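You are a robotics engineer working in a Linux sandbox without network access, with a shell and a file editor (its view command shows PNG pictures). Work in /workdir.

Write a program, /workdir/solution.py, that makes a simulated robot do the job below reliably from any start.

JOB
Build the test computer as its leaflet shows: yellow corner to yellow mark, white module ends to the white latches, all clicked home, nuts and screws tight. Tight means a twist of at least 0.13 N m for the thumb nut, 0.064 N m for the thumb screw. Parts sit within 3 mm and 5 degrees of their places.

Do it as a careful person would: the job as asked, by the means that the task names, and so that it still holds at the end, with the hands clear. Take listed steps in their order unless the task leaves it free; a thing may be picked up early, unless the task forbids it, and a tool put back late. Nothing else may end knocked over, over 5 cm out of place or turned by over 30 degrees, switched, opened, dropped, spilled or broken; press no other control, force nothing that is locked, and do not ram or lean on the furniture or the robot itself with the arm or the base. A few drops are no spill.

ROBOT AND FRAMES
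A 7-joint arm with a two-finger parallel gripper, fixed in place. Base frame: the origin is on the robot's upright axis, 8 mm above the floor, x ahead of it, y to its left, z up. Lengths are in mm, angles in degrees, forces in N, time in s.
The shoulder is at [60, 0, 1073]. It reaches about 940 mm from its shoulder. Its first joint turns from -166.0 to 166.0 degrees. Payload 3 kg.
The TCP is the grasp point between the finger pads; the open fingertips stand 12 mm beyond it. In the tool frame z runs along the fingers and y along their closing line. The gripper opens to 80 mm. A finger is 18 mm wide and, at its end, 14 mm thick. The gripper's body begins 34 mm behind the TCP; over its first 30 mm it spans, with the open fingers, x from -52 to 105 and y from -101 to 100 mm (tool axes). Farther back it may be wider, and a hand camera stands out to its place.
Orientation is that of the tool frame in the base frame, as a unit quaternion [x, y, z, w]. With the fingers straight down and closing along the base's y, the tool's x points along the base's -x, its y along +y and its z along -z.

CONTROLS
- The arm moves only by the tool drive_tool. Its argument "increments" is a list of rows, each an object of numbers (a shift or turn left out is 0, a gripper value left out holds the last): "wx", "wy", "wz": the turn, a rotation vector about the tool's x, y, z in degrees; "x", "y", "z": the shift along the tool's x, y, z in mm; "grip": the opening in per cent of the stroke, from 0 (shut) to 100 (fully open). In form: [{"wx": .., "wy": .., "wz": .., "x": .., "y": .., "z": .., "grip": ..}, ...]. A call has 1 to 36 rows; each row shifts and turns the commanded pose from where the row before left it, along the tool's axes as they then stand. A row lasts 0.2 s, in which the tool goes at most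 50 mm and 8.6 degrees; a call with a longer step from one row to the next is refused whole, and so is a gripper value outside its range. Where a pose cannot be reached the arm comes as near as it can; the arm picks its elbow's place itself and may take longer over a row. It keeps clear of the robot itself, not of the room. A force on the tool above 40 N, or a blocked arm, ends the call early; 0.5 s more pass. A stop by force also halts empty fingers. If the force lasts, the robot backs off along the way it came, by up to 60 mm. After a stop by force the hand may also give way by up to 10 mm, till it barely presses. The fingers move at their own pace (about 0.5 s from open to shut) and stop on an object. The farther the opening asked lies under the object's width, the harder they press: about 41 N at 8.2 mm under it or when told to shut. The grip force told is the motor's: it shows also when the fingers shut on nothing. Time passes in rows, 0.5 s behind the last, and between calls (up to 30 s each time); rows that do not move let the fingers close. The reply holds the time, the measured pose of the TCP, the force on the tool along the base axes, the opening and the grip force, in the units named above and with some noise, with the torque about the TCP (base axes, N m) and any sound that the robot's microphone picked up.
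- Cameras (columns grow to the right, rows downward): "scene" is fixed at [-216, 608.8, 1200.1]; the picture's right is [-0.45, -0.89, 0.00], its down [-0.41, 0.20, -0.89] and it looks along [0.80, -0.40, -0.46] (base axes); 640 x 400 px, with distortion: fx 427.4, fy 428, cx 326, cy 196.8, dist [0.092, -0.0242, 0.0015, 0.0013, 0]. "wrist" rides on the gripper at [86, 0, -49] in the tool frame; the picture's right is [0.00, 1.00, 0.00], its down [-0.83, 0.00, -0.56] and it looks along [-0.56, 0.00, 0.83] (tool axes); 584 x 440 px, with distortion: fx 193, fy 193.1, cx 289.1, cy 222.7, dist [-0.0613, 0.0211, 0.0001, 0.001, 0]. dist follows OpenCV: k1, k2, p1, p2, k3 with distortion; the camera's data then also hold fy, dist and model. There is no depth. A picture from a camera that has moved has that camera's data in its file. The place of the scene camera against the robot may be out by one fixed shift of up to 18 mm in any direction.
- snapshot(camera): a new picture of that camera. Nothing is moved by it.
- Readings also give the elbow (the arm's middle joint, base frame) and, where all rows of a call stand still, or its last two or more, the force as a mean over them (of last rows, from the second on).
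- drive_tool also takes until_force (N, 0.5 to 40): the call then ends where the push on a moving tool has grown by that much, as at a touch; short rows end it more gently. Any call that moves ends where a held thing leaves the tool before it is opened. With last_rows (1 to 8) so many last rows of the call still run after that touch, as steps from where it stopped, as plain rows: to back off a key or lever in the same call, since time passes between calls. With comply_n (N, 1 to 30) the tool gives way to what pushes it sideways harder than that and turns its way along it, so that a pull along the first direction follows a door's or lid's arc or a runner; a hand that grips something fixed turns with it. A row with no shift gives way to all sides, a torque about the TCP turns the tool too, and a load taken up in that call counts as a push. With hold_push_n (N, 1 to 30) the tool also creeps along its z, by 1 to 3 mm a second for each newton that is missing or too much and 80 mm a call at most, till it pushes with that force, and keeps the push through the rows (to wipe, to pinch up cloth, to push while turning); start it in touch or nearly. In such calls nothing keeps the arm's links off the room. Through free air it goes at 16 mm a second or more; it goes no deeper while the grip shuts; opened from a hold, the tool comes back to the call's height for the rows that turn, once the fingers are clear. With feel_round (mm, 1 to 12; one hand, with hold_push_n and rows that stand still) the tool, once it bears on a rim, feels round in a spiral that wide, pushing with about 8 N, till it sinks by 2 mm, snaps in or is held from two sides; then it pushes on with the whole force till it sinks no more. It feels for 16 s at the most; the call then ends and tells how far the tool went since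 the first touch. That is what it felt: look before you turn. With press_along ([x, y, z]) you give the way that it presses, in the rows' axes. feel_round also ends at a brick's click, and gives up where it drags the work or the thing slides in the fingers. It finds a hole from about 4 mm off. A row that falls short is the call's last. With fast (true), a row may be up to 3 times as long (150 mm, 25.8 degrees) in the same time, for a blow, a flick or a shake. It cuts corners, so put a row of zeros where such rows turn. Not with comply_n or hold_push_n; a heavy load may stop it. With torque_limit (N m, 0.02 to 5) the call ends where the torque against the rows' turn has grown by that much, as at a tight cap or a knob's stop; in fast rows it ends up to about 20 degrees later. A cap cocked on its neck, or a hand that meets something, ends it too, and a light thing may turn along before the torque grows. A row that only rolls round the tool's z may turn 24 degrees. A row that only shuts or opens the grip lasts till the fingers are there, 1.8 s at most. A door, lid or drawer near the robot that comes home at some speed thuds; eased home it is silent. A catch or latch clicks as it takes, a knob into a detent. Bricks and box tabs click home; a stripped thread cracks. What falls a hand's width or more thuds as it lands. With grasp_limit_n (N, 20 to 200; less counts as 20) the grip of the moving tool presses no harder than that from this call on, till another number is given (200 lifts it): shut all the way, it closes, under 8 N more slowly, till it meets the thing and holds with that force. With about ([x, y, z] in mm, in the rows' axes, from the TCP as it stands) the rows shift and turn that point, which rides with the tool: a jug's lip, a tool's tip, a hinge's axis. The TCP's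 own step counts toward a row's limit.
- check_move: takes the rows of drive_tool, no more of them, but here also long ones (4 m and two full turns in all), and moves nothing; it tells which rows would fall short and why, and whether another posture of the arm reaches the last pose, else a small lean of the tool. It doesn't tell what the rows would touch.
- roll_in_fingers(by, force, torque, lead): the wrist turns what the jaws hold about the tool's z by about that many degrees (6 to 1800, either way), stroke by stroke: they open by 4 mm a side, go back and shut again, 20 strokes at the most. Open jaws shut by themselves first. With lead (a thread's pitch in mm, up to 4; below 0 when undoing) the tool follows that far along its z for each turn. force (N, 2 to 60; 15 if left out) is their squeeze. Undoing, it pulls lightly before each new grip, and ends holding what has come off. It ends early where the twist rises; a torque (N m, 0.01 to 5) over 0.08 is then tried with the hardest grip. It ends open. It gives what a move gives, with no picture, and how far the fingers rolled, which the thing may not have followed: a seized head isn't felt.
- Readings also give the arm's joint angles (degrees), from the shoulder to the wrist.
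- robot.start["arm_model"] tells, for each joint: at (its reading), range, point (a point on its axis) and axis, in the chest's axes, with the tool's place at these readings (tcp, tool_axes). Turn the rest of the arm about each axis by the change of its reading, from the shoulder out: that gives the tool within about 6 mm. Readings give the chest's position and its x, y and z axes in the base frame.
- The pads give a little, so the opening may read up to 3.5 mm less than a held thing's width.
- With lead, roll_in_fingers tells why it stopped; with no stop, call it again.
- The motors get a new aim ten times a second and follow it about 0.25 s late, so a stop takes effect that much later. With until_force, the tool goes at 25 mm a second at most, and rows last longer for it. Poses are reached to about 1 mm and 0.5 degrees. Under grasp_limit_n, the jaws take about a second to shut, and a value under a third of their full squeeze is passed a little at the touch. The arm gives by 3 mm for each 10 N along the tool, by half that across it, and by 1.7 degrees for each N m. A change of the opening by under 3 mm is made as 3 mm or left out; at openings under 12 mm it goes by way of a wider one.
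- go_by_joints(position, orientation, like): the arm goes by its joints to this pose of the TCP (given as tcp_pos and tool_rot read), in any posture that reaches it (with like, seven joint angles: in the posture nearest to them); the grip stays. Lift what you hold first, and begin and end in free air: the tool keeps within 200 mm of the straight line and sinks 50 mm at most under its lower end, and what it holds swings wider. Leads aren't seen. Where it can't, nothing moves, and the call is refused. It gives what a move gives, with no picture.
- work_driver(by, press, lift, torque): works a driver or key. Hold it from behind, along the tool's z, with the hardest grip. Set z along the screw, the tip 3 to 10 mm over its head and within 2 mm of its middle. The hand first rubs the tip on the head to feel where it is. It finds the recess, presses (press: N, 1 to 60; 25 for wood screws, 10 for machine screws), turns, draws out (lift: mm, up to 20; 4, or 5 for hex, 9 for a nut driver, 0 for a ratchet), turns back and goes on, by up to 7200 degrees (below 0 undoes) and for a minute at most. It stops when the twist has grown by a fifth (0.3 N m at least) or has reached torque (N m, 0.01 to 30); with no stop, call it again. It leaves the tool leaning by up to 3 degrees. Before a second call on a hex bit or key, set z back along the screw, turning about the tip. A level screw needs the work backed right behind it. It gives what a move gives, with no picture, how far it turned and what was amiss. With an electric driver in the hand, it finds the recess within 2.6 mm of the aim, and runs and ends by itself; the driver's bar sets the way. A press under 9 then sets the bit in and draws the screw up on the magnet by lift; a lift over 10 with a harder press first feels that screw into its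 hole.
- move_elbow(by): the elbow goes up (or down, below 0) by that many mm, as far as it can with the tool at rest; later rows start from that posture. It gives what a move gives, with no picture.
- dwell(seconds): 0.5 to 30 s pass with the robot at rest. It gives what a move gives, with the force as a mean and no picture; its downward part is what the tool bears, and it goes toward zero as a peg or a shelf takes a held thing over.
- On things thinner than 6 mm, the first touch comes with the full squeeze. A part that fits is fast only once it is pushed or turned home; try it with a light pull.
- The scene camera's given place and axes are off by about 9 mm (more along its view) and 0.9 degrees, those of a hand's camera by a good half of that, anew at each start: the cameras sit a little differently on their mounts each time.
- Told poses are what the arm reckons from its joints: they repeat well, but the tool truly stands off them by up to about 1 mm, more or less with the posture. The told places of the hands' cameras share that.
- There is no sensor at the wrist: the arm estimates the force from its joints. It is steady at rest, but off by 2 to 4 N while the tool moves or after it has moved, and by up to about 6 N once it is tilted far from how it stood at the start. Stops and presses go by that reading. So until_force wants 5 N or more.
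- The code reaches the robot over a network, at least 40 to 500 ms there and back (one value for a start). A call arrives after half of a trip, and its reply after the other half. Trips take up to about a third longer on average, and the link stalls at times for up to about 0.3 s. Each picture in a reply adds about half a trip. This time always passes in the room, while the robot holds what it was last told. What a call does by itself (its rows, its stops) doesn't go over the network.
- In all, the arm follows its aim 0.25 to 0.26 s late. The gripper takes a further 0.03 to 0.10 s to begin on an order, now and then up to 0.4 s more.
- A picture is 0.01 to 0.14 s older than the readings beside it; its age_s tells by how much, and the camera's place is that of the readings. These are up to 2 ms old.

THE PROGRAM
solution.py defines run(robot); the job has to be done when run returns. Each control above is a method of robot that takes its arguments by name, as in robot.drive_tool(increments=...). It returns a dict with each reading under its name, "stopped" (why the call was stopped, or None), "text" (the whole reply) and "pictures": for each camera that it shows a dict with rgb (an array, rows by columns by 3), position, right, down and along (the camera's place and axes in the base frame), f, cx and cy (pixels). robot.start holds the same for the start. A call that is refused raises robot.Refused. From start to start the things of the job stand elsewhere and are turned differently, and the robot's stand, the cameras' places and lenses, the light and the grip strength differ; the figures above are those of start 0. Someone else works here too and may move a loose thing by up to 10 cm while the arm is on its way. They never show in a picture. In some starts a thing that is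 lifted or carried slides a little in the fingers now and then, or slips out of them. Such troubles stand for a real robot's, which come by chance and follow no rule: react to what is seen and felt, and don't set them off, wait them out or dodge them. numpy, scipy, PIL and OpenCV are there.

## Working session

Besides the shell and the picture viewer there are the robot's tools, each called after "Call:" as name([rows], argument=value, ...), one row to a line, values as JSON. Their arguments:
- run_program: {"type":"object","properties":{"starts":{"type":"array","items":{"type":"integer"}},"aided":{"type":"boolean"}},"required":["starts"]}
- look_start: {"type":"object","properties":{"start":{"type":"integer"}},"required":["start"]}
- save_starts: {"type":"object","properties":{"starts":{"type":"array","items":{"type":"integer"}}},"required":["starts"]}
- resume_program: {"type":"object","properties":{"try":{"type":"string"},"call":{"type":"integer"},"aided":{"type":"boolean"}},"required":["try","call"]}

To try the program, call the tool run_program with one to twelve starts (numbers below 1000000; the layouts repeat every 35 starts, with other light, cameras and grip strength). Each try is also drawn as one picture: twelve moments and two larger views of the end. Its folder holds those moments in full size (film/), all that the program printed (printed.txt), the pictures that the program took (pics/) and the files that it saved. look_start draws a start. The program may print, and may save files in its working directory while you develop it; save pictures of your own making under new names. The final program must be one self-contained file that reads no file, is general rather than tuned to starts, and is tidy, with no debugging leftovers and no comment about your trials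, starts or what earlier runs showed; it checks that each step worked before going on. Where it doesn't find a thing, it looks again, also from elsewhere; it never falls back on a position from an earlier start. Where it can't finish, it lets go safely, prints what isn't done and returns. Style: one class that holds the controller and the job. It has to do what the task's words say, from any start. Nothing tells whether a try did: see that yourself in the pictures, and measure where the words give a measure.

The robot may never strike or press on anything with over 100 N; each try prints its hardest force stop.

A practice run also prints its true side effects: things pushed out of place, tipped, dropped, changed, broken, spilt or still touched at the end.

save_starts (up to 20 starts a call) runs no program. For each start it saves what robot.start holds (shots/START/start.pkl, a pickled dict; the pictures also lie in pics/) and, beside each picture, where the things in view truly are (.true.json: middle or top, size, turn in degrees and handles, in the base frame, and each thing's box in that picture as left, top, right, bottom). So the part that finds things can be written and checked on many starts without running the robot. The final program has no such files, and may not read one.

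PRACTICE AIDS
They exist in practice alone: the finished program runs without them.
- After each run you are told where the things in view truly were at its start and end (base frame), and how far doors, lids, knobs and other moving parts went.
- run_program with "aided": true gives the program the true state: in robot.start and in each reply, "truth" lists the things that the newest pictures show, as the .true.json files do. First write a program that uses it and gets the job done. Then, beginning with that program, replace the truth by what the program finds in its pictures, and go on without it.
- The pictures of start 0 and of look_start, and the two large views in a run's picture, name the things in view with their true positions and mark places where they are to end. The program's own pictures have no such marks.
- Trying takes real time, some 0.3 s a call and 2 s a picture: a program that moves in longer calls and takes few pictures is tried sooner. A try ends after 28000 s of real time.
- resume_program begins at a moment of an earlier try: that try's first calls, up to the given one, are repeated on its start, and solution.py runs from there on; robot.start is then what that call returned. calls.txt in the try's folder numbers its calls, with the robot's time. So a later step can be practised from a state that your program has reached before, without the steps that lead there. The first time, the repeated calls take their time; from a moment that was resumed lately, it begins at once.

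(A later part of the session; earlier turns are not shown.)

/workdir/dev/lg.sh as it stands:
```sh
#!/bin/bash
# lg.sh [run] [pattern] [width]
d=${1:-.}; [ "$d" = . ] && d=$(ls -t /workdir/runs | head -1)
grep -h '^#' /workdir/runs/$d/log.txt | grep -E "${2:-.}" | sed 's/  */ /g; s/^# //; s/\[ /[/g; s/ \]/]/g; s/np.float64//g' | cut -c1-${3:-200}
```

```bash
cd /workdir; dev/lg.sh 028_start8 '' 170 | grep -v -E 'press|rolled' | sed -n 150,190p; dev/lg.sh 028_start8 'rolled' 330; grep -E '^(32[0-4]|46[0-6]) ' runs/028_start8/log.txt | grep roll_in | cut -c1-620
```

```text
653 t=1292 close memory module 0.91 [274.1 7.1 -16.1] ypr [3.2 -2.5 -0.2]
662 t=1299 close memory module 1.49 [221.7 4.6 -16.2] ypr [3.2 -1.9 -0.2]
671 t=1306 close memory module 0.87 [300.1 8.8 -16.] ypr [3.2 -2.8 -0.3]
677 t=1347 CHECKPOINT move done
686 t=1354 close memory module 1.06 [298.2 8.7 -16.3] ypr [3.2 0.2 -0.2]
695 t=1360 close memory module 1.5 [222.5 4.7 -16.1] ypr [3.2 -3.3 -0.2]
704 t=1367 close memory module 1.49 [221.4 4.4 -16.4] ypr [3.2 -1.5 -0.1]
713 t=1373 close memory module 1.55 [296.6 22.1 -16.1] ypr [-177. -1.3 0.1]
722 t=1380 close memory module 0.91 [268.7 7.1 -16.] ypr [3.1 5.6 -0.]
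731 t=1387 close memory module 0.92 [274.7 7.3 -15.9] ypr [3.2 -3.5 -0.4]
737 t=1404 CHECKPOINT move done
746 t=1412 close memory module 1.01 [275. 7.4 -16.1] ypr [3.1 -3.9 -0.3]
755 t=1419 close memory module 0.78 [289.1 21.8 -15.3] ypr [-176.9 -12.7 -0.3]
764 t=1425 close memory module 0.93 [301.7 9. -15.7] ypr [3.3 -5.3 -0.5]
773 t=1433 close memory module 1.49 [221.7 4.4 -16.1] ypr [3.2 -2.2 -0.2]
779 t=1474 CHECKPOINT move done
788 t=1482 close memory module 1.29 [223.4 4.4 -15.9] ypr [3.1 -4.3 -0.4]
797 t=1489 close memory module 0.95 [298.4 8.8 -16.4] ypr [3. -0.2 -0.3]
806 t=1495 close memory module 0.93 [300.3 8.8 -16.1] ypr [3.3 -3. -0.4]
815 t=1502 close memory module 1.35 [296.5 22.1 -16.2] ypr [-177. -1.5 0.1]
824 t=1508 close memory module 1.0 [268.3 7.1 -16.] ypr [3.1 6.1 -0.1]
833 t=1515 close memory module 0.9 [274.5 7.2 -16.2] ypr [3.2 -3.2 -0.2]
839 t=1532 CHECKPOINT move done
848 t=1539 close memory module 1.05 [298.1 8.8 -16.4] ypr [3.2 0.2 -0.2]
857 t=1545 close memory module 1.56 [222.2 4.5 -16.1] ypr [3.2 -2.6 -0.2]
866 t=1552 close memory module 1.51 [221.5 4.3 -16.1] ypr [3.2 -1.7 -0.2]
875 t=1558 close memory module 2.04 [297.1 22.1 -16.1] ypr [-177. -0.6 0.1]
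884 t=1565 close memory module 0.81 [296.1 22.3 -16.5] ypr [-176.9 -2.4 -0.]
890 t=1603 CHECKPOINT move done
899 t=1610 close memory module 0.78 [296.9 22.6 -16.3] ypr [-176.9 -1. 0.2]
908 t=1617 close memory module 1.49 [221.7 4.4 -15.8] ypr [3.2 -2. -0.3]
917 t=1624 close memory module 0.74 [271.6 0.2 -16.3] ypr [3. 1.7 0.1]
926 t=1630 close memory module 2.3 [297.2 22.2 -16.1] ypr [-177. -0.4 0.1]
935 t=1637 close memory module 1.09 [296.3 22.1 -16.] ypr [-176.9 -2.1 0.]
941 t=1676 CHECKPOINT move done
950 t=1683 close memory module 0.71 [297.1 22.7 -16.5] ypr [-176.9 -0.9 0.2]
959 t=1690 close memory module 1.52 [221.6 4.5 -16.3] ypr [3.2 -1.8 -0.2]
968 t=1697 close memory module 0.44 [269.6 21. -15.9] ypr [-176.8 -3.1 0.2]
986 t=1710 close memory module 0.73 [273.5 21.2 -16.1] ypr [-176.8 2.9 0.3]
992 t=1728 CHECKPOINT move done
1001 t=1735 close memory module 1.01 [298.3 8.8 -16.4] ypr [3. 0. -0.3]
324 t=669 rolled 0.145 [-0.2 0.1 0.3] ypr [-66.6 0.1 -179.8] F [-0.14, 0.31, -0.74] T [0.05, 0.03, -0.01] op 27.8 {'stopped': 'the twist at the wrist rose to the torque asked for', 'fingers rolled': 26.0, 'strokes': 2}
326 t=681 rolled 0.175 [-0.2 0.1 0.4] ypr [-71. 0.2 -179.9] F [-0.64, -0.13, -1.88] T [0.11, 0.02, -0.02] op 27.8 {'stopped': 'the twist at the wrist rose to the torque asked for', 'fingers rolled': 2.0, 'strokes': 2}
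463 t=1030 rolled 0.145 [-0.2 -0.1 -0.] ypr [-85.6 -0.1 -179.9] F [0.32, -0.38, -1.18] T [0.16, 0.02, -0.06] op 27.8 {'fingers rolled': 56.0, 'strokes': 2}
465 t=1042 rolled 0.145 [0.3 -0.6 0.2] ypr [-70.1 0.1 179.7] F [-1.25, -0.33, -1.95] T [0.1, -0.14, 0.03] op 27.8 {'stopped': 'the twist at the wrist rose to the torque asked for', 'fingers rolled': 2.0, 'strokes': 2}
467 t=1056 rolled 0.175 [0.1 0.3 -0.] ypr [-97.2 0.2 179.8] F [-0.02, -0.42, -2.07] T [0.14, -0.04, 0.0] op 26.7 {'stopped': 'the twist at the wrist rose to the torque asked for', 'fingers rolled': 25.0, 'strokes': 2}
320 [565] roll_in_fingers {'by': 56, 'force': 15, 'lead': 0.8, 'torque': 0.145} -> {'t': 646.5, 'tcp_pos': [418.8, 318.2, 806.6], 'force': [-1.1, -0.3, 0.1], 'mean force': [-1.24, -0.13, 0.0], 'ft_torque': [0.07, -0.13, 0.15], 'opening': 28.1, 'grip_force': 0.1, 'joint angles': [28.2, 19.5, 11.7, 140.4, -10.8, 21.0, 21.2], 'fingers rolled': 56.0, 'strokes': 1}
322 [572] roll_in_fingers {'by': 56, 'force': 15, 'lead': 0.8, 'torque': 0.145} -> {'t': 654.7, 'tcp_pos': [419.6, 317.5, 806.4], 'force': [0.0, -0.9, -0.4], 'mean force': [-0.15, -0.73, -0.45], 'ft_torque': [0.1, 0.0, 0.04], 'opening': 27.8, 'grip_force': 0.0, 'joint angles': [28.4, 19.5, 11.4, 140.5, -10.7, 20.5, 21.9], 'fingers rolled': 56.0, 'strokes': 1}
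324 [586] roll_in_fingers {'by': 56, 'force': 15, 'lead': 0.8, 'torque': 0.145} -> {'stopped': 'the twist at the wrist rose to the torque asked for', 't': 669.3, 'tcp_pos': [419.2, 318.6, 806.9], 'force': [-0.1, 0.4, -0.7], 'mean force': [-0.14, 0.31, -0.74], 'ft_torque': [0.05, 0.03, -0.01], 'opening': 27.8, 'grip_force': 0.1, 'joint angles': [17.6, 20.7, 20.9, 140.0, -20.2, 21.5, -23.0], 'fingers rolled': 26.0, 'strokes': 2}
461 [922] roll_in_fingers {'by': 56, 'force': 15, 'lead': 0.8, 'torque': 0.145} -> {'t': 1012.0, 'tcp_pos': [477.3, 404.2, 806.8], 'force': [0.7, -0.7, -1.1], 'mean force': [0.69, -0.66, -1.09], 'ft_torque': [0.14, 0.09, -0.09], 'opening': 28.1, 'grip_force': 0.1, 'joint angles': [33.9, 30.6, 9.8, 119.6, -9.7, 30.8, 22.8], 'fingers rolled': 56.0, 'strokes': 1}
463 [941] roll_in_fingers {'by': 56, 'force': 15, 'lead': 0.8, 'torque': 0.145} -> {'t': 1029.9, 'tcp_pos': [477.7, 404.4, 806.6], 'force': [0.3, -0.4, -1.1], 'mean force': [0.32, -0.38, -1.18], 'ft_torque': [0.16, 0.02, -0.06], 'opening': 27.8, 'grip_force': 0.1, 'joint angles': [27.6, 31.4, 15.8, 119.4, -16.1, 31.2, -5.1], 'fingers rolled': 56.0, 'strokes': 2}
465 [953] roll_in_fingers {'by': 56, 'force': 15, 'lead': 0.8, 'torque': 0.145} -> {'stopped': 'the twist at the wrist rose to the torque asked for', 't': 1042.1, 'tcp_pos': [477.8, 403.7, 806.8], 'force': [-1.2, -0.4, -2.0], 'mean force': [-1.25, -0.33, -1.95], 'ft_torque': [0.1, -0.14, 0.03], 'opening': 27.8, 'grip_force': 0.0, 'joint angles': [24.2, 31.9, 19.0, 119.4, -18.8, 31.5, -18.9], 'fingers rolled': 2.0, 'strokes': 2}
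```

```bash
cd /workdir; dev/lg.sh 028_start6 'PLAN|INSPECT|MISHAP|GIVE|rolled|JOINTS|MOVED|eased|close ' 230
```

```text
69 t=83 close processor 3.9 [236.9 -129. -9.] ypr [-24.7 0. 0.]
69 t=83 PLAN processor fit 45 [0. 0. 11.3] ypr [-90. 0. 180.] -> [55. -5. 4.] ypr [0. 0. 0.]
87 t=108 eased [0.4 0.4 -0.2] ypr [-0.1 0.1 0.2] F [-1.54, -0.66, 0.72] T [0.11, -0.09, -0.01] op 36.2 {}
98 t=120 INSPECT processor 1.3 [0.3 0.3 -0.2] ypr [-0.1 -0.1 0.2] ERR [-0.2 0.2 -0.3] yaw -41.0 tilt 0 z [758.0, 762.0]
108 t=134 close heat sink 2.65 [425.6 9.8 -22.2] ypr [91.7 -0. -0.]
108 t=134 PLAN heat sink fit 60 [0. 0. 31.] ypr [180. 0. 180.] -> [55. -5. 8.4] ypr [0. 0. 0.]
112 t=142 MISHAP stopped in row 6: the force on the tool changed by as much as was asked; the commanded pose now lies on the row's line, as far along as the tool got 19 ['carry_out', 'pick', 'settle', 'glide', 'drive']
123 t=154 close heat sink 1.22 [355.9 -9.5 -21.9] ypr [-40.3 0. 0.]
132 t=166 close heat sink 2.38 [369.8 -5.1 -21.8] ypr [-90.3 0. -0.]
132 t=166 PLAN heat sink fit 59 [0. 0. 31.] ypr [0. 0. 180.] -> [55. -5. 8.4] ypr [0. 0. 0.]
156 t=204 eased [0.4 1.7 0.2] ypr [0.2 -0.2 -0.1] F [-1.96, -1.4, -0.17] T [0.09, -0.05, -0.13] op 56.0 {}
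167 t=217 INSPECT heat sink 2.03 [0.2 1.4 -0.4] ypr [0.2 0.1 0.1] ERR [-1.2 -0.8 -0.6] yaw -40.0 tilt 0 z [762.0, 803.0]
177 t=233 close thumb nut 1.61 [422.6 187.1 -13.3] ypr [75.3 90. 167.8]
177 t=233 PLAN thumb nut fit 116 [-7.2 0. 25.1] ypr [180. 46. 180.] -> [55. -57. 14.3] ypr [120. 0. 0.]
196 t=267 eased [0.3 0.2 5.5] ypr [-0.2 0.1 0.] F [-1.25, 0.13, 1.63] T [-0.14, -0.02, -0.39] op 16.6 {}
291 t=669 rolled 0.145 [-0.6 0.2 0.5] ypr [-77.3 0.1 179.9] F [-2.6, -2.35, 0.56] T [0.25, -0.18, -0.22] op 27.8 {'stopped': 'the twist at the wrist rose to the torque asked for', 'fingers rolled': 30.0, 'strokes': 2}
293 t=683 rolled 0.175 [-0.2 -0.3 -0.1] ypr [-85.8 0.1 179.9] F [-1.36, -1.6, 1.06] T [0.19, -0.1, -0.26] op 27.8 {'stopped': 'the twist at the wrist rose to the torque asked for', 'fingers rolled': 17.0, 'strokes': 2}
303 t=692 INSPECT thumb nut 1.13 [-0.2 0.1 -1.1] ypr [-0. 0.4 -0.6] ERR [-0. 0.7 -0.2] yaw -78.0 tilt 0 z [768.0, 798.0]
313 t=706 close thumb nut 1.52 [271.3 192.8 -13.2] ypr [89.6 90. 147.7]
313 t=706 PLAN thumb nut move 107 [-6.2 0. 21.5] ypr [180. -76. 0.] -> [363.7 84.5 -12.8] ypr [90.1 90. 129.5]
343 t=751 close thumb nut 1.28 [364.2 82. -14.5] ypr [-34.8 89.8 4.4]
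343 t=751 PLAN thumb nut fit 108 [-7. 0. 25.1] ypr [180. 41. 180.] -> [55. 47. 14.3] ypr [-80. 0. 0.]
366 t=792 eased [0.5 -0.2 5.] ypr [-0.1 -0. -0.1] F [-2.99, -2.63, 0.19] T [0.19, -0.01, 0.3] op 16.3 {}
429 t=1061 rolled 0.145 [0.2 -0.7 0.8] ypr [-77.2 0. -180.] F [-1.56, -2.54, 0.68] T [0.41, -0.15, -0.21] op 27.8 {'stopped': 'the twist at the wrist rose to the torque asked for', 'fingers rolled': 2.0, 'strokes': 2}
431 t=1079 rolled 0.175 [-0.1 -0.3 0.3] ypr [-101.2 0.2 -179.9] F [-2.24, -1.84, 0.43] T [0.27, -0.05, -0.14] op 27.8 {'fingers rolled': 56.0, 'strokes': 2}
441 t=1087 INSPECT thumb nut 0.9 [-0.1 -0.1 1.3] ypr [-0. 0.3 -0.4] ERR [-0.4 0.7 -2.2] yaw -96.0 tilt 0 z [770.0, 800.0]
451 t=1101 close cooler fan 1.8 [406.2 -110.9 -22.1] ypr [-88.5 0. 0.]
451 t=1101 PLAN cooler fan fit 44 [0. 0. 15.] ypr [90. 0. 180.] -> [55.2 -3.6 44.] ypr [-179.8 0. -0.]
496 t=1184 eased [-0.4 2.9 -0.2] ypr [-0.1 -0.2 -0.5] F [-3.35, -0.8, 1.26] T [0.06, -0.32, -0.29] op 59.2 {}
507 t=1193 INSPECT cooler fan 1.12 [-0.5 2.7 0.4] ypr [0. -0.4 -1.6] ERR [0.8 3.1 -0.7] yaw -41.0 tilt 1 z [798.0, 815.0]
507 t=1193 MISHAP the cooler fan is not on its seat 10 ['carry_out', 'inspect']
517 t=1202 close cooler fan 1.1 [55.7 -6.4 44.3] ypr [-180. -0.7 -1.5]
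517 t=1202 PLAN cooler fan fit 76 [0. 0. 15.] ypr [-90. 0. 180.] -> [55.2 -3.6 44.] ypr [0.2 -0. 0.]
564 t=1289 eased [0.1 -2.8 -0.1] ypr [-0.1 -0.2 0.4] F [-2.33, -2.36, 1.62] T [0.22, -0.05, -0.1] op 59.2 {}
575 t=1299 INSPECT cooler fan 1.16 [0.5 -2.6 -0.1] ypr [0.3 0.4 1.7] ERR [0.8 3.1 -0.7] yaw 140.0 tilt 1 z [798.0, 815.0]
575 t=1299 MISHAP the cooler fan is not on its seat 10 ['carry_out', 'inspect']
585 t=1308 close cooler fan 1.06 [55.6 -6.4 44.2] ypr [0.4 0.8 1.5]
585 t=1308 PLAN cooler fan fit 107 [0. 0. 15.] ypr [0. 0. 180.] -> [55.2 -3.6 44.] ypr [0.2 -0. 0.]
608 t=1342 eased [-0.1 -1.7 -0.4] ypr [-0.2 0.1 0.7] F [-1.25, -2.55, 0.92] T [0.23, -0.15, -0.11] op 49.3 {}
619 t=1355 INSPECT cooler fan 1.28 [0.2 -2.5 0.] ypr [-0.1 -0.4 1.3] ERR [1.8 3.1 -0.7] yaw 139.0 tilt 1 z [798.0, 815.0]
629 t=1369 close memory module 0.9 [262.4 38.4 -16.1] ypr [-5.7 -2.2 -0.3]
629 t=1369 PLAN memory module fit 110 [0. 0. 42.2] ypr [-90. 0. 180.] -> [-7. -5. 3.] ypr [0. 0. 0.]
652 t=1402 eased [-0.2 0. 1.1] ypr [-0. 0.1 0.2] F [-1.55, -1.64, 1.66] T [0.36, -0.12, -0.02] op 5.4 {}
663 t=1412 INSPECT memory module 2.51 [-0.3 0.3 0.3] ypr [0. 0.4 -0.3] ERR [-0.3 -0.5 -1.5] yaw -41.0 tilt 0 z [757.0, 796.0]
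673 t=1422 close memory module 1.07 [287.6 35.7 -16.2] ypr [-5.7 -1.4 -0.1]
682 t=1430 close memory module 1.59 [209.9 43.8 -16.4] ypr [-5.7 -1.2 -0.1]
691 t=1439 close memory module 1.41 [209.2 43.8 -16.5] ypr [-5.8 -0.2 0.1]
700 t=1447 close memory module 2.2 [209.4 43.9 -16.3] ypr [-5.8 -0.6 -0.1]
715 t=1474 close memory module 1.94 [209.6 43.9 -16.2] ypr [-5.9 -0.8 -0.1]
724 t=1483 close memory module 1.77 [209.4 44. -16.4] ypr [-5.8 -0.3 -0.1]
733 t=1492 close memory module 0.74 [207.1 27.8 -15.7] ypr [-5.8 0.7 -0.]
742 t=1500 close memory module 0.83 [228. 55.6 -15.4] ypr [174.2 -12.8 -0.1]
751 t=1509 close memory module 0.75 [287. 35.8 -16.2] ypr [-5.8 -0.8 -0.2]
769 t=1527 close memory module 0.61 [234.4 40.9 -16.2] ypr [-5.7 1.1 -0.3]
769 t=1527 GIVE UP Traceback (most recent call last):
```

```bash
cd /workdir; cat src/c_models.py | head -150; dev/lg.sh 028_start6 'hover' 130; grep -c heard runs/028_start*/log.txt; grep heard runs/028_start*/log.txt | sed -E "s/.*log.txt:([0-9]+) .*'heard': ('[a-z ]*').*/\1 \2/" | tr '\n' ' '
```

```text
from b_vision import *  # DEV
# ---------------------------------------------------------------- the kit

# The board's frame: origin in the middle of its top face, y toward the screw rail, z up.
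BENCH = -21.6
SOCKET = (55.0, -5.0, 4.0)
SINK_SEAT = (55.0, -5.0, 8.4)
FAN_SEAT = (55.0, -5.0, 44.4)
STUDS = [(55.0, -57.0), (55.0, 47.0)]
STUD_TOP = 28.7
MODULE_SLOTS = [(x, -5.0, 3.0) for x in (-7.0, 117.0, -29.0, 139.0)]
CARD_SLOTS = {"sound card": (-138.0, 45.0, 3.0), "network card": (-98.0, 45.0, 3.0),
              "graphics card": (-58.0, 45.0, 3.0)}
SCREW_HOLES = [(x, 135.0) for x in (-138.0, -98.0, -58.0)]
RACK_SLOTS = {"sound card": (-45.0, 0.0, 6.0), "network card": (0.0, 0.0, 6.0), "graphics card": (45.0, 0.0, 6.0)}
RAIL_TOP = 70.5
PORT = (55.0, -100.0, 3.0)


def corners(middle, inner, leg, z):
    """Four black angles round a rectangle with the half widths inner."""
    solids = []
    for signs in itertools.product((-1, 1), repeat=2):
        near, far, end = (np.array(middle[:2]) + np.multiply(signs, np.add(inner, k)) for k in (0, 2.4, -leg))
        solids += [block((near[0], far[0]), (end[1], far[1]), z, "black"),
                   block((end[0], far[0]), (near[1], far[1]), z, "black")]
    return solids


def board_shape():
    solids = [block(329.8, (-131.8, 149.7), (BENCH, -10.7), "black"), block(305, 244, (-1.6, 0), "teal"),
              block(about(SOCKET[0], 44.1), about(SOCKET[1], 44.1), (0, 0.4), "white"),
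              block(about(SOCKET[0], 30), about(SOCKET[1], 30), (2.8, 3.2), "yellow"),
              block(about(PORT[0], 16.2), about(PORT[1], 8.6), (0, 14.1), "metal"),
              block((88, 140), (-116.1, -105.8), (0, 11.4), "white"), rod(-62, -62, 20, (0, 3.2), "metal"),
              block((-128.7, -87.8), (-92, -52), (0, 8.6), "metal"), block((5, 102), (79, 86), (0, 8), "any", False),
              block((-160, -36), (126.1, 143.9), (58.5, RAIL_TOP), "black")]
    solids += corners(SOCKET, (19.3, 19.3), 7, (0.4, 5.5))
    solids += [block(about(x, 8), (126.1, 143.9), (-10.7, 58.5), "black") for x in (-156, -40)]
    solids += [rod(x, y, 4.2, (RAIL_TOP, RAIL_TOP + 0.05), "any") for x, y in SCREW_HOLES]
    solids += [block(x, (98, 122), (0, top), "metal") for x, top in (
        ((0, 16), 27.3), ((22, 40), 29.3), ((48, 78), 12.4), ((86, 102), 27.3), ((110, 140), 15.4))]
    for name, (x, y, _) in CARD_SLOTS.items():
        solids.append(block(about(x, 8.8), about(y, 94.8), (0, 9.9), "red" if name == "graphics card" else "white"))
    for x, y, _ in MODULE_SLOTS:
        solids += [block(about(x, 8.4), about(y, 143.6), (0, 9.7), "black"),
                   block(about(x, 7), (-81.9, -76.8), (0, 12.8), "white")]
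    for x, y in STUDS:
        solids += [rod(x, y, 9, (0, 11.1), "metal"), rod(x, y, 4.8, (11.1, STUD_TOP), "metal")]
    return make_shape(solids, 4)


def card_shape(paint, end, top, *extras):
    """Origin in the middle of the gold edge, y toward the bracket, z up."""
    return make_shape([block(1.6, (end, 77), (7, top), paint), block(1.7, 84, (0, 7), "yellow"),
                       block(17.8, (77, 78.5), (9, 69), "metal"), block(17.8, (78.5, 98.3), (67.5, 69), "metal"),
                       rod(0, 89.8, 6, (69, 69.05), "any"), block((-7.8, -0.8), (60.6, 77), (21.5, 39), "metal"), *extras])


def sink_shape():
    solids = [block(78, 56, (5.5, 36), "fins"), block(21.5, 124, (4, 6.4), "fins"),
              block(36, 36, (0, 5.5), "metal", False)]
    solids += [rod(0, y, 6, (6.4, 6.45), "black") for y in (-52, 52)]
    return make_shape(solids + corners((0, 0), (30.4, 25.4), 7, (36, 41)))


SHAPES = {
    "board": board_shape(),
    "processor": make_shape([block(37.5, 37.5, (0, 1.1), "green"), block(32.5, 32.5, (1.1, 4.2), "white")] + [
        block((-18.8, -18.8 + side), (-18.8, -8.8 - side), (1.3, 4.4), "yellow", False) for side in (2, 5, 8)], 2),
    "heat sink": sink_shape(),
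    "thumb nut": make_shape([rod(0, 0, 11.8, (0, 16.2), "metal"), rod(0, 0, 17.7, (16.2, 30), "yellow")], 1.5),
    "cooler fan": make_shape([block(60, 50, (0, 15.3), "black"), rod(0, 0, 44, (15.3, 15.6), "copper")]),
    "memory module": make_shape([block(6, (-52.5, 66.3), (7, 38), "blue"), block(6, (-66.3, -52.5), (7, 15), "blue"),
                                 block(6.3, (-66.4, -52.5), (15, 38), "white"), block(1.4, 133, (0, 7), "any", False)]),
    "sound card": card_shape("yellow", -58, 59),
    "network card": card_shape("green", -48, 52.9),
    "graphics card": card_shape("red", -70, 63, block((-12.8, -0.8), (-61.5, 51.6), (14.3, 56.8), "red")),
    "thumb screw": make_shape([rod(0, 0, 3.2, (0, 7.3), "nickel"), rod(0, 0, 6.4, (7.3, 13.2), "nickel"),
                               rod(0, 0, 13.8, (13.2, 25), "nickel")], 1.2),
    "boot stick": make_shape([block(17.1, 8.2, (12, 44.4), "orange"), block(12, 4.5, (0, 12), "metal")], 2),
    "processor stand": make_shape([block(44, 44, (0, 3.3), "pink"), block(22, 22, (3.3, 13), "pink")]),
    "stick stand": make_shape([block(40, 30, (0, 14), "pink")]),
    "module tray": make_shape([block(104, 145, (0, 12.8), "pink")], 4),
    "card rack": make_shape([block(135.2, 96.2, (0, 12.8), "pink"), block((33, 40.6), 80, (12.8, 19), "pink")] + [
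        block(about(x, 2.7), 85.6, (12.8, 12.85), "any") for x, _, _ in RACK_SLOTS.values()], 4),
    "screw stand": make_shape([block(107.5, 29.8, (0, 10.8), "pink")] + [
        rod(x, 0, 3.8, (10.8, 10.85), "any") for x in (-38, 0, 38)]),
    "label feeder": make_shape([block(119, (-49.5, 59), (0, 73.2), "black"), block(90, (-83.3, -8), (74.8, 75.4), "white")], 6),
    "leaflet": make_shape([block(420, (0, 1.4), (0, 297), "white"), block(410, (1.4, 90), (5, 290), "any", False)], 10),
    "bench": make_shape([block((x, x + 200), (0, 700), (-0.5, 0), "any") for x in range(-600, 600, 200)], 8),
    "backdrop": make_shape([block(1800, (0, 100), (0, 300), "any", False)], 25),
    "flanks": make_shape([block((side * 490, side * 1100), (0, 100), (0, 300), "any", False) for side in (-1, 1)], 25),
    "other work": make_shape([block(x, y, (0, top), "any", False) for x, y, top in (
        ((492, 540), (92, 175), 20), ((525, 540), (-170, -95), 32), ((540, 1100), (-195, 400), 45),
        ((-570, -1100), (-195, 400), 55))], 25),
    "pedestal": make_shape([block((-230, 140), 320, (-600, -330), "any", False), rod(0, 0, 210, (-330, 80), "any", False)], 25),
    "joint": make_shape([rod(0, 0, 150, 130, "any", False)], 60),
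}
BACKDROP = shift(0, 250, BENCH) @ turn(X, -26.8)
FRONT_EDGE = shift(0, -195, BENCH)
CRUISE = 115.0


# ---------------------------------------------------------------- the robot's build

def hand_shape(opening, cache={}):
    """Fingers, body, camera and wrist as boxes in the tool frame."""
    half = round(opening) / 2
    if half not in cache:
        solids = [block(width, (side * (half + inner), side * (half + outer)), z, "any", False)
                  for side in (-1, 1) for width, inner, outer, z in (
                      (18, 0, 14.5, (4, 12)), (18.5, 0, 16.5, (-1, 4)), (19, 0, 18.5, (-6, -1)),
                      (20, 3, 22, (-15, -6)), (21, 3, 26.5, (-34, -15)))]
        solids += [block(x, y, z, "any", False) for x, y, z in (
            (40, 202, (-52, -34)), (52, 204, (-75, -52)), (64, 208, (-126, -75)), ((-53, -20), 36, (-86, -42)),
            ((20, 80), 12, (-92, -56)), ((70, 106), 28, (-72, -34)), ((-85, -10), (-85, -10), (-150, -103)))]
        cache[half] = make_shape(solids + [rod(0, 0, 96, (-262, -100), "any", False)], 60)
    return cache[half]


UPPER_ARM, FOREARM, ELBOW_OFFSET, WRIST_OFFSET, HAND_LENGTH = 316.0, 384.0, 82.5, 88.0, 207.0


def postures(tool, shoulder, limits):
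    """The arm's postures for a tool pose, over a range of angles of its last joint."""
    last = np.radians(np.tile(np.arange(limits[6, 0] + 2, limits[6, 1], 3.0), 2))[:, None]
    branch = np.repeat([[1], [-1]], len(last) // 2, axis=0)
    x, y, z = tool[:3, :3].T
    outward, axis6 = np.sin(last) * y - np.cos(last) * x, np.sin(last) * x + np.cos(last) * y
    wrist = tool[:3, 3] - shoulder - HAND_LENGTH * z - WRIST_OFFSET * outward
    a, b = 2 * (UPPER_ARM * FOREARM - ELBOW_OFFSET ** 2), 2 * ELBOW_OFFSET * (UPPER_ARM + FOREARM)
    stretch = (norm(wrist) ** 2 - UPPER_ARM ** 2 - FOREARM ** 2 - 2 * ELBOW_OFFSET ** 2) / np.hypot(a, b)
    bend = (np.arctan2(b, a) + np.arccos(np.clip(stretch, -1, 1)))[:, None]
    along = UPPER_ARM * np.cos(bend) + ELBOW_OFFSET * np.sin(bend) + FOREARM
    across = ELBOW_OFFSET * (np.cos(bend) - 1) - UPPER_ARM * np.sin(bend)
    flat = wrist - axis6 * np.sum(wrist * axis6, 1, keepdims=True)
    cosine = along / norm(flat)[:, None]
    axis5 = cosine * unit(flat) + branch * np.sqrt(np.maximum(1 - cosine ** 2, 0)) * np.cross(axis6, unit(flat))
    inward = (wrist - along * axis5) / across
    axis4, axis3 = np.cross(axis5, inward), np.cos(bend) * axis5 - np.sin(bend) * inward

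    def angle(first, second, axis):
        return np.arctan2(np.sum(np.cross(first, second) * axis, 1), np.sum(first * second, 1))

    axis2 = unit(np.cross(Z, axis3))
    axis2 *= np.where(np.sum(axis2 * axis4, 1) < 0, -1, 1)[:, None]
    joints = np.degrees(np.column_stack([
        np.arctan2(-axis2[:, 0], axis2[:, 1]), angle(Z, axis3, axis2), angle(axis2, axis4, axis3), bend,
        angle(axis4, axis6, axis5), (angle(axis5, z, axis6) + 1.5) % (2 * np.pi) - 1.5, last]))
72 t=87 hover processor 2.68 3.9 [0.3 -0.9 0.4] ERR [0.3 0.7 -1.3] yaw -65.0 tilt 0 z [745.0, 750.0]
111 t=139 hover heat sink 0.05 2.65 [-0.1 0.5 -0.3] ERR [51.9 -24.7 -1.2] yaw -131.0 tilt 0 z [732.0, 773.0]
135 t=172 hover heat sink 2.23 2.38 [0.3 -0.3 0.1] ERR [-0.2 0.3 -0.8] yaw -131.0 tilt 0 z [732.0, 773.0]
180 t=239 hover thumb nut 2.0 1.61 [0.5 -0.5 0.2] ERR [0.7 0.9 -0.8] yaw 47.0 tilt 90 z [732.0, 750.0]
316 t=715 hover thumb nut 1.39 1.52 [0.8 0. -0.3] ERR [-0.6 0.8 -0.8] yaw 81.0 tilt 90 z [732.0, 750.0]
346 t=756 hover thumb nut 1.59 1.28 [-0.6 -0.5 -0.6] ERR [-0.1 1.3 -1.9] yaw -170.0 tilt 90 z [730.0, 752.0]
454 t=1109 hover cooler fan 1.77 1.8 [0.1 -0.8 -0.2] ERR [-0.3 0.3 -0.8] yaw 51.0 tilt 0 z [732.0, 748.0]
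520 t=1210 hover cooler fan 1.48 1.1 [-0.1 -0.4 -0.] ERR [-0.6 0.4 -0.4] yaw -41.0 tilt 1 z [798.0, 815.0]
588 t=1313 hover cooler fan 1.58 1.06 [0. 0. -0.3] ERR [-0.7 0.5 -0.6] yaw 140.0 tilt 1 z [798.0, 815.0]
632 t=1372 hover memory module 4.05 0.9 [-0.2 -0.8 1.] ERR [0.1 -0.2 -0.6] yaw -47.0 tilt 0 z [738.0, 776.0]
runs/028_start6/log.txt:10
runs/028_start8/log.txt:7
495 'snap' runs/028_start6/log.txt:# 495 t=1182 press [-0.4  2.8 -0.2] ypr [-0.2 -0.1 -0.8] F [-3.87, -4.13, 18.03] T [0.22, -0.38, -0.22] op 59.2 {'heard': 'snap'} 523 'pop' 563 'snap' runs/028_start6/log.txt:# 563 t=1288 press [ 0.1 -2.7 -0.1] ypr [-0.1 -0.3  0.6] F [-4.01, -3.37, 18.23] T [0.39, -0.1, -0.23] op 59.2 {'heard': 'snap'} 591 'pop' 607 'snap' runs/028_start6/log.txt:# 607 t=1341 press [-0.2 -1.6 -0.3] ypr [-0.2  0.5  0.8] F [-4.68, -5.4, 20.37] T [0.29, -0.02, 0.01] op 49.3 {'heard': 'snap'} 651 'snap' runs/028_start6/log.txt:# 651 t=1400 press [-0.1 -0.1  1.1] ypr [ 0.  -0.2  0.2] F [-3.19, -0.2, 19.59] T [0.3, 0.06, -0.06] op 5.4 {'heard': 'snap'} 525 'snap' runs/028_start8/log.txt:# 525 t=1137 press [-0.  -2.6 -0.6] ypr [ 0.1 -0.  -0.1] F [-2.61, -0.38, 17.34] T [-0.01, 0.1, 0.05] op 59.2 {'heard': 'snap'} 553 'pop' 587 'snap' runs/028_start8/log.txt:# 587 t=1225 press [ 0.1  3.1 -0.6] ypr [-0.   0.2  0.2] F [-2.21, -5.13, 18.55] T [-0.19, -0.12, 0.05] op 59.4 {'heard': 'snap'} 631 'snap' runs/028_start8/log.txt:# 631 t=1274 press [-0.   0.3  1. ] ypr [-0.1  0.1  0.3] F [-1.02, -1.95, 17.02] T [0.06, -0.24, -0.09] op 5.5 {'heard': 'snap'} 
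```

```bash
cd /workdir; cat dev/d.py dev/h_resume.py dev/sh.py dev/ed.py; dev/lg.sh 028_start8 'press' 120 | sed -n 18,32p
```

```text
import sys,glob,time; sys.path[:0]=['/workdir/dev']
from u import sheet,zoom,pickle
from built import *
np.set_printoptions(suppress=True,precision=2,linewidth=190)
def fmt(F):
    return '%s ypr %s'%(np.round(F[:3,3],1),np.round(Rotation.from_matrix(F[:3,:3]).as_euler('ZYX',degrees=True),1))
def shots(run):
    f=open(f'/workdir/runs/{run}/shots.pkl','rb'); out=[]
    try:
        while 1: out.append(pickle.load(f))
    except EOFError: return out
def cps(run): return sorted(int(x.split('_')[-1][:-4]) for x in glob.glob(f'/workdir/runs/{run}/cp_*.pkl'))
def builder(run,n=None):
    b=Builder.__new__(Builder); c=cps(run); n=c[-1] if n is None else max([k for k in c if k<=n] or c[:1])
    vars(b).update(pickle.load(open(f'/workdir/runs/{run}/cp_{n}.pkl','rb')))
    if b.gains.max()>5e-4: b.gains=np.float32(b.gains/200)
    b.covers={}; b.views=[]
    for t in b.things: t.shape=SHAPES.get(t.kind,t.shape); t.fitted=getattr(t,'fitted',t.kind=='board')
    if np.isscalar(getattr(b,'edge',0)): b.edge=b.board@FRONT_EDGE
    return b
def view(b,s):
    p=dict(s['pic']); p['rgb']=cv2.imdecode(p['rgb'],1); b.opening=s['opening']; h=b.held; b.held=None
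    v=b.prepare(p,s['cam']=='wrist'); b.held=h; v.n=s['n']; v.truth=s['truth']; v.held=s['held']; return v
def rgb(v): return np.clip(v.image[...,:3]*v.gains*255,0,255).astype(np.uint8)
def ortho(v,F,xr,yr,res,img=None):
    xs=np.arange(xr[0],xr[1],res); ys=np.arange(yr[1],yr[0],-res)
    P=carry(F,np.stack(list(np.meshgrid(xs,ys))+[np.zeros((len(ys),len(xs)))],-1)); px=project(v,P).astype(np.float32)
    w=cv2.remap(cv2.erode(np.float32(free_range(v,all_pixels(v,1))>500),np.ones((7,7)),borderValue=0),px,None,1)*unit(v.eye[:3,3]-P)[...,2]
    return cv2.remap(rgb(v) if img is None else img,px,None,cv2.INTER_LINEAR),w
def mosaic(vs,F,xr=(-620,700),yr=(-290,400),res=1.5):
    o=[ortho(v,F,xr,yr,res) for v in vs]; k=np.argmax([w for _,w in o],0)
    return np.take_along_axis(np.array([i for i,_ in o]),k[None,...,None],0)[0].copy()
def draw(v,shape,F,size=300,pad=14,screens=(),marks=True):
    px=project(v,carry(F,outline(shape))); lo=np.maximum(px.min(0)-pad,-20); hi=np.minimum(px.max(0)+pad,(604,460))
    if (hi<=lo).any(): return np.zeros((10,10,3),np.uint8)
    c=(lo+hi)/2; w=max(hi-lo); lo=c-w/2; scale=size/w
    im=zoom(rgb(v),*c,w,w,scale); e=visible_edges(v,shape,F,screens)
    for p,n,cr in zip(e.pixels,e.normal,e.crease):
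        q=(p-lo)*scale; t=np.array([n[1],-n[0]])*1.0
        if marks: cv2.line(im,tuple(np.int32((q-t)*16)),tuple(np.int32((q+t)*16)),(0,255,255) if cr else (255,0,255),1,cv2.LINE_AA,4)
    return im
SURVEYS=['010_start0','009_start1','009_start2']+['010_start%d'%k for k in range(3,14)]+['011_start%d'%k for k in (15,22)]+['027_start%d'%k for k in (14,16,17,18,19,20,24,26,27,28,30,32)]
def truths(vs):
    T={}
    for v in vs:
        for t in v.truth or []: T[t['name'],tuple(np.round(np.array(t['centre'])/6))]=t
    out=[]
    for t in T.values():
        if not any(o['name']==t['name'] and norm(np.subtract(o['centre'],t['centre']))<9 for o in out): out.append(t)
    return out
def run(robot):
    b = begin(robot, CP)
    try:
        for places in [p for p in b.todo if p][:globals().get('N', 99)]: b.fit_parts(places)
    except Exception: say('GIVE UP', traceback.format_exc())
    say('END', b.todo)
from d import *
r=sys.argv[1]; b=builder(r,0); N=[int(a) for a in sys.argv[3:]]; S=shots(r); f=float(sys.argv[2])
S=[min(S,key=lambda s:abs(s['n']-n)) for n in N]
sheet([cv2.resize(rgb(view(b,s))[:385],None,fx=f,fy=f,interpolation=cv2.INTER_AREA if f<1 else cv2.INTER_CUBIC) for s in S],min(len(S),int(3/f)),labels=[s['n'] for s in S])
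import re
def sub(f,a,b,n=1):
    p='/workdir/'+(f if '/' in f else 'src/'+f); s=open(p).read()
    assert s.count(a)>=1,(f,a[:60]); assert n==0 or s.count(a)==n,(f,a[:60],s.count(a))
    open(p,'w').write(s.replace(a,b))
def redef(f,name,text):
    """replace a def (module level or method) by text ('' removes it)"""
    p='/workdir/'+(f if '/' in f else 'src/'+f); L=open(p).read().split('\n')
    k=[i for i,l in enumerate(L) if re.match(r'(    )?def %s\('%name,l)]; assert len(k)==1,(f,name,k); i=k[0]
    ind=len(L[i])-len(L[i].lstrip()); j=i+1
    while j<len(L) and (not L[j].strip() or len(L[j])-len(L[j].lstrip())>ind): j+=1
    e=j
    while not L[e-1].strip(): e-=1
    L[i:(e if text else j)]=text.strip('\n').split('\n') if text else []
    open(p,'w').write('\n'.join(L).rstrip('\n')+'\n')
400 t=775 press [2.5 -0.1 4.9] ypr [-0.3 -0.3 -0.2] F [-3.16, -3.39, 2.87] T [0.08, 0.16, -0.16] op 16.8 {}
401 t=776 press [2.5 -0.1 4.9] ypr [-0.2 -0.2 -0.1] F [-0.58, 1.59, 3.02] T [0.1, 0.14, -0.18] op 16.8 {}
523 t=1134 press [0.1 -2.5 0.6] ypr [-0.2 0.1 -0.1] F [0.28, -1.09, 4.82] T [-0.03, 0.13, -0.03] op 59.2 {}
524 t=1136 press [0.3 -2.4 0.3] ypr [0.1 0.1 -0.1] F [-1.44, -2.31, 12.66] T [-0.05, 0.16, 0.04] op 59.2 {}
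525 t=1137 press [-0. -2.6 -0.6] ypr [0.1 -0. -0.1] F [-2.61, -0.38, 17.34] T [-0.01, 0.1, 0.05] op 59.2 {'heard': 'snap
585 t=1222 press [-0. 2.9 2.1] ypr [0.1 -0.3 -0.4] F [-2.63, -5.65, 8.62] T [0.28, 0.16, 0.23] op 59.4 {}
586 t=1223 press [-0.3 3. 0.5] ypr [0.1 -0. 0.1] F [-4.84, -2.97, 12.56] T [-0.05, -0.23, 0.16] op 59.4 {}
587 t=1225 press [0.1 3.1 -0.6] ypr [-0. 0.2 0.2] F [-2.21, -5.13, 18.55] T [-0.19, -0.12, 0.05] op 59.4 {'heard': 'snap
629 t=1271 press [0.1 -0.4 4.8] ypr [0. 0.1 -0.1] F [-0.47, -2.22, 12.23] T [-0.03, -0.15, -0.05] op 5.5 {}
630 t=1272 press [-0.1 -0.3 3.8] ypr [0. 0.3 0.1] F [-2.96, -1.28, 15.65] T [0.08, -0.16, -0.05] op 5.5 {}
631 t=1274 press [-0. 0.3 1.] ypr [-0.1 0.1 0.3] F [-1.02, -1.95, 17.02] T [0.06, -0.24, -0.09] op 5.5 {'heard': 'snap'}
```

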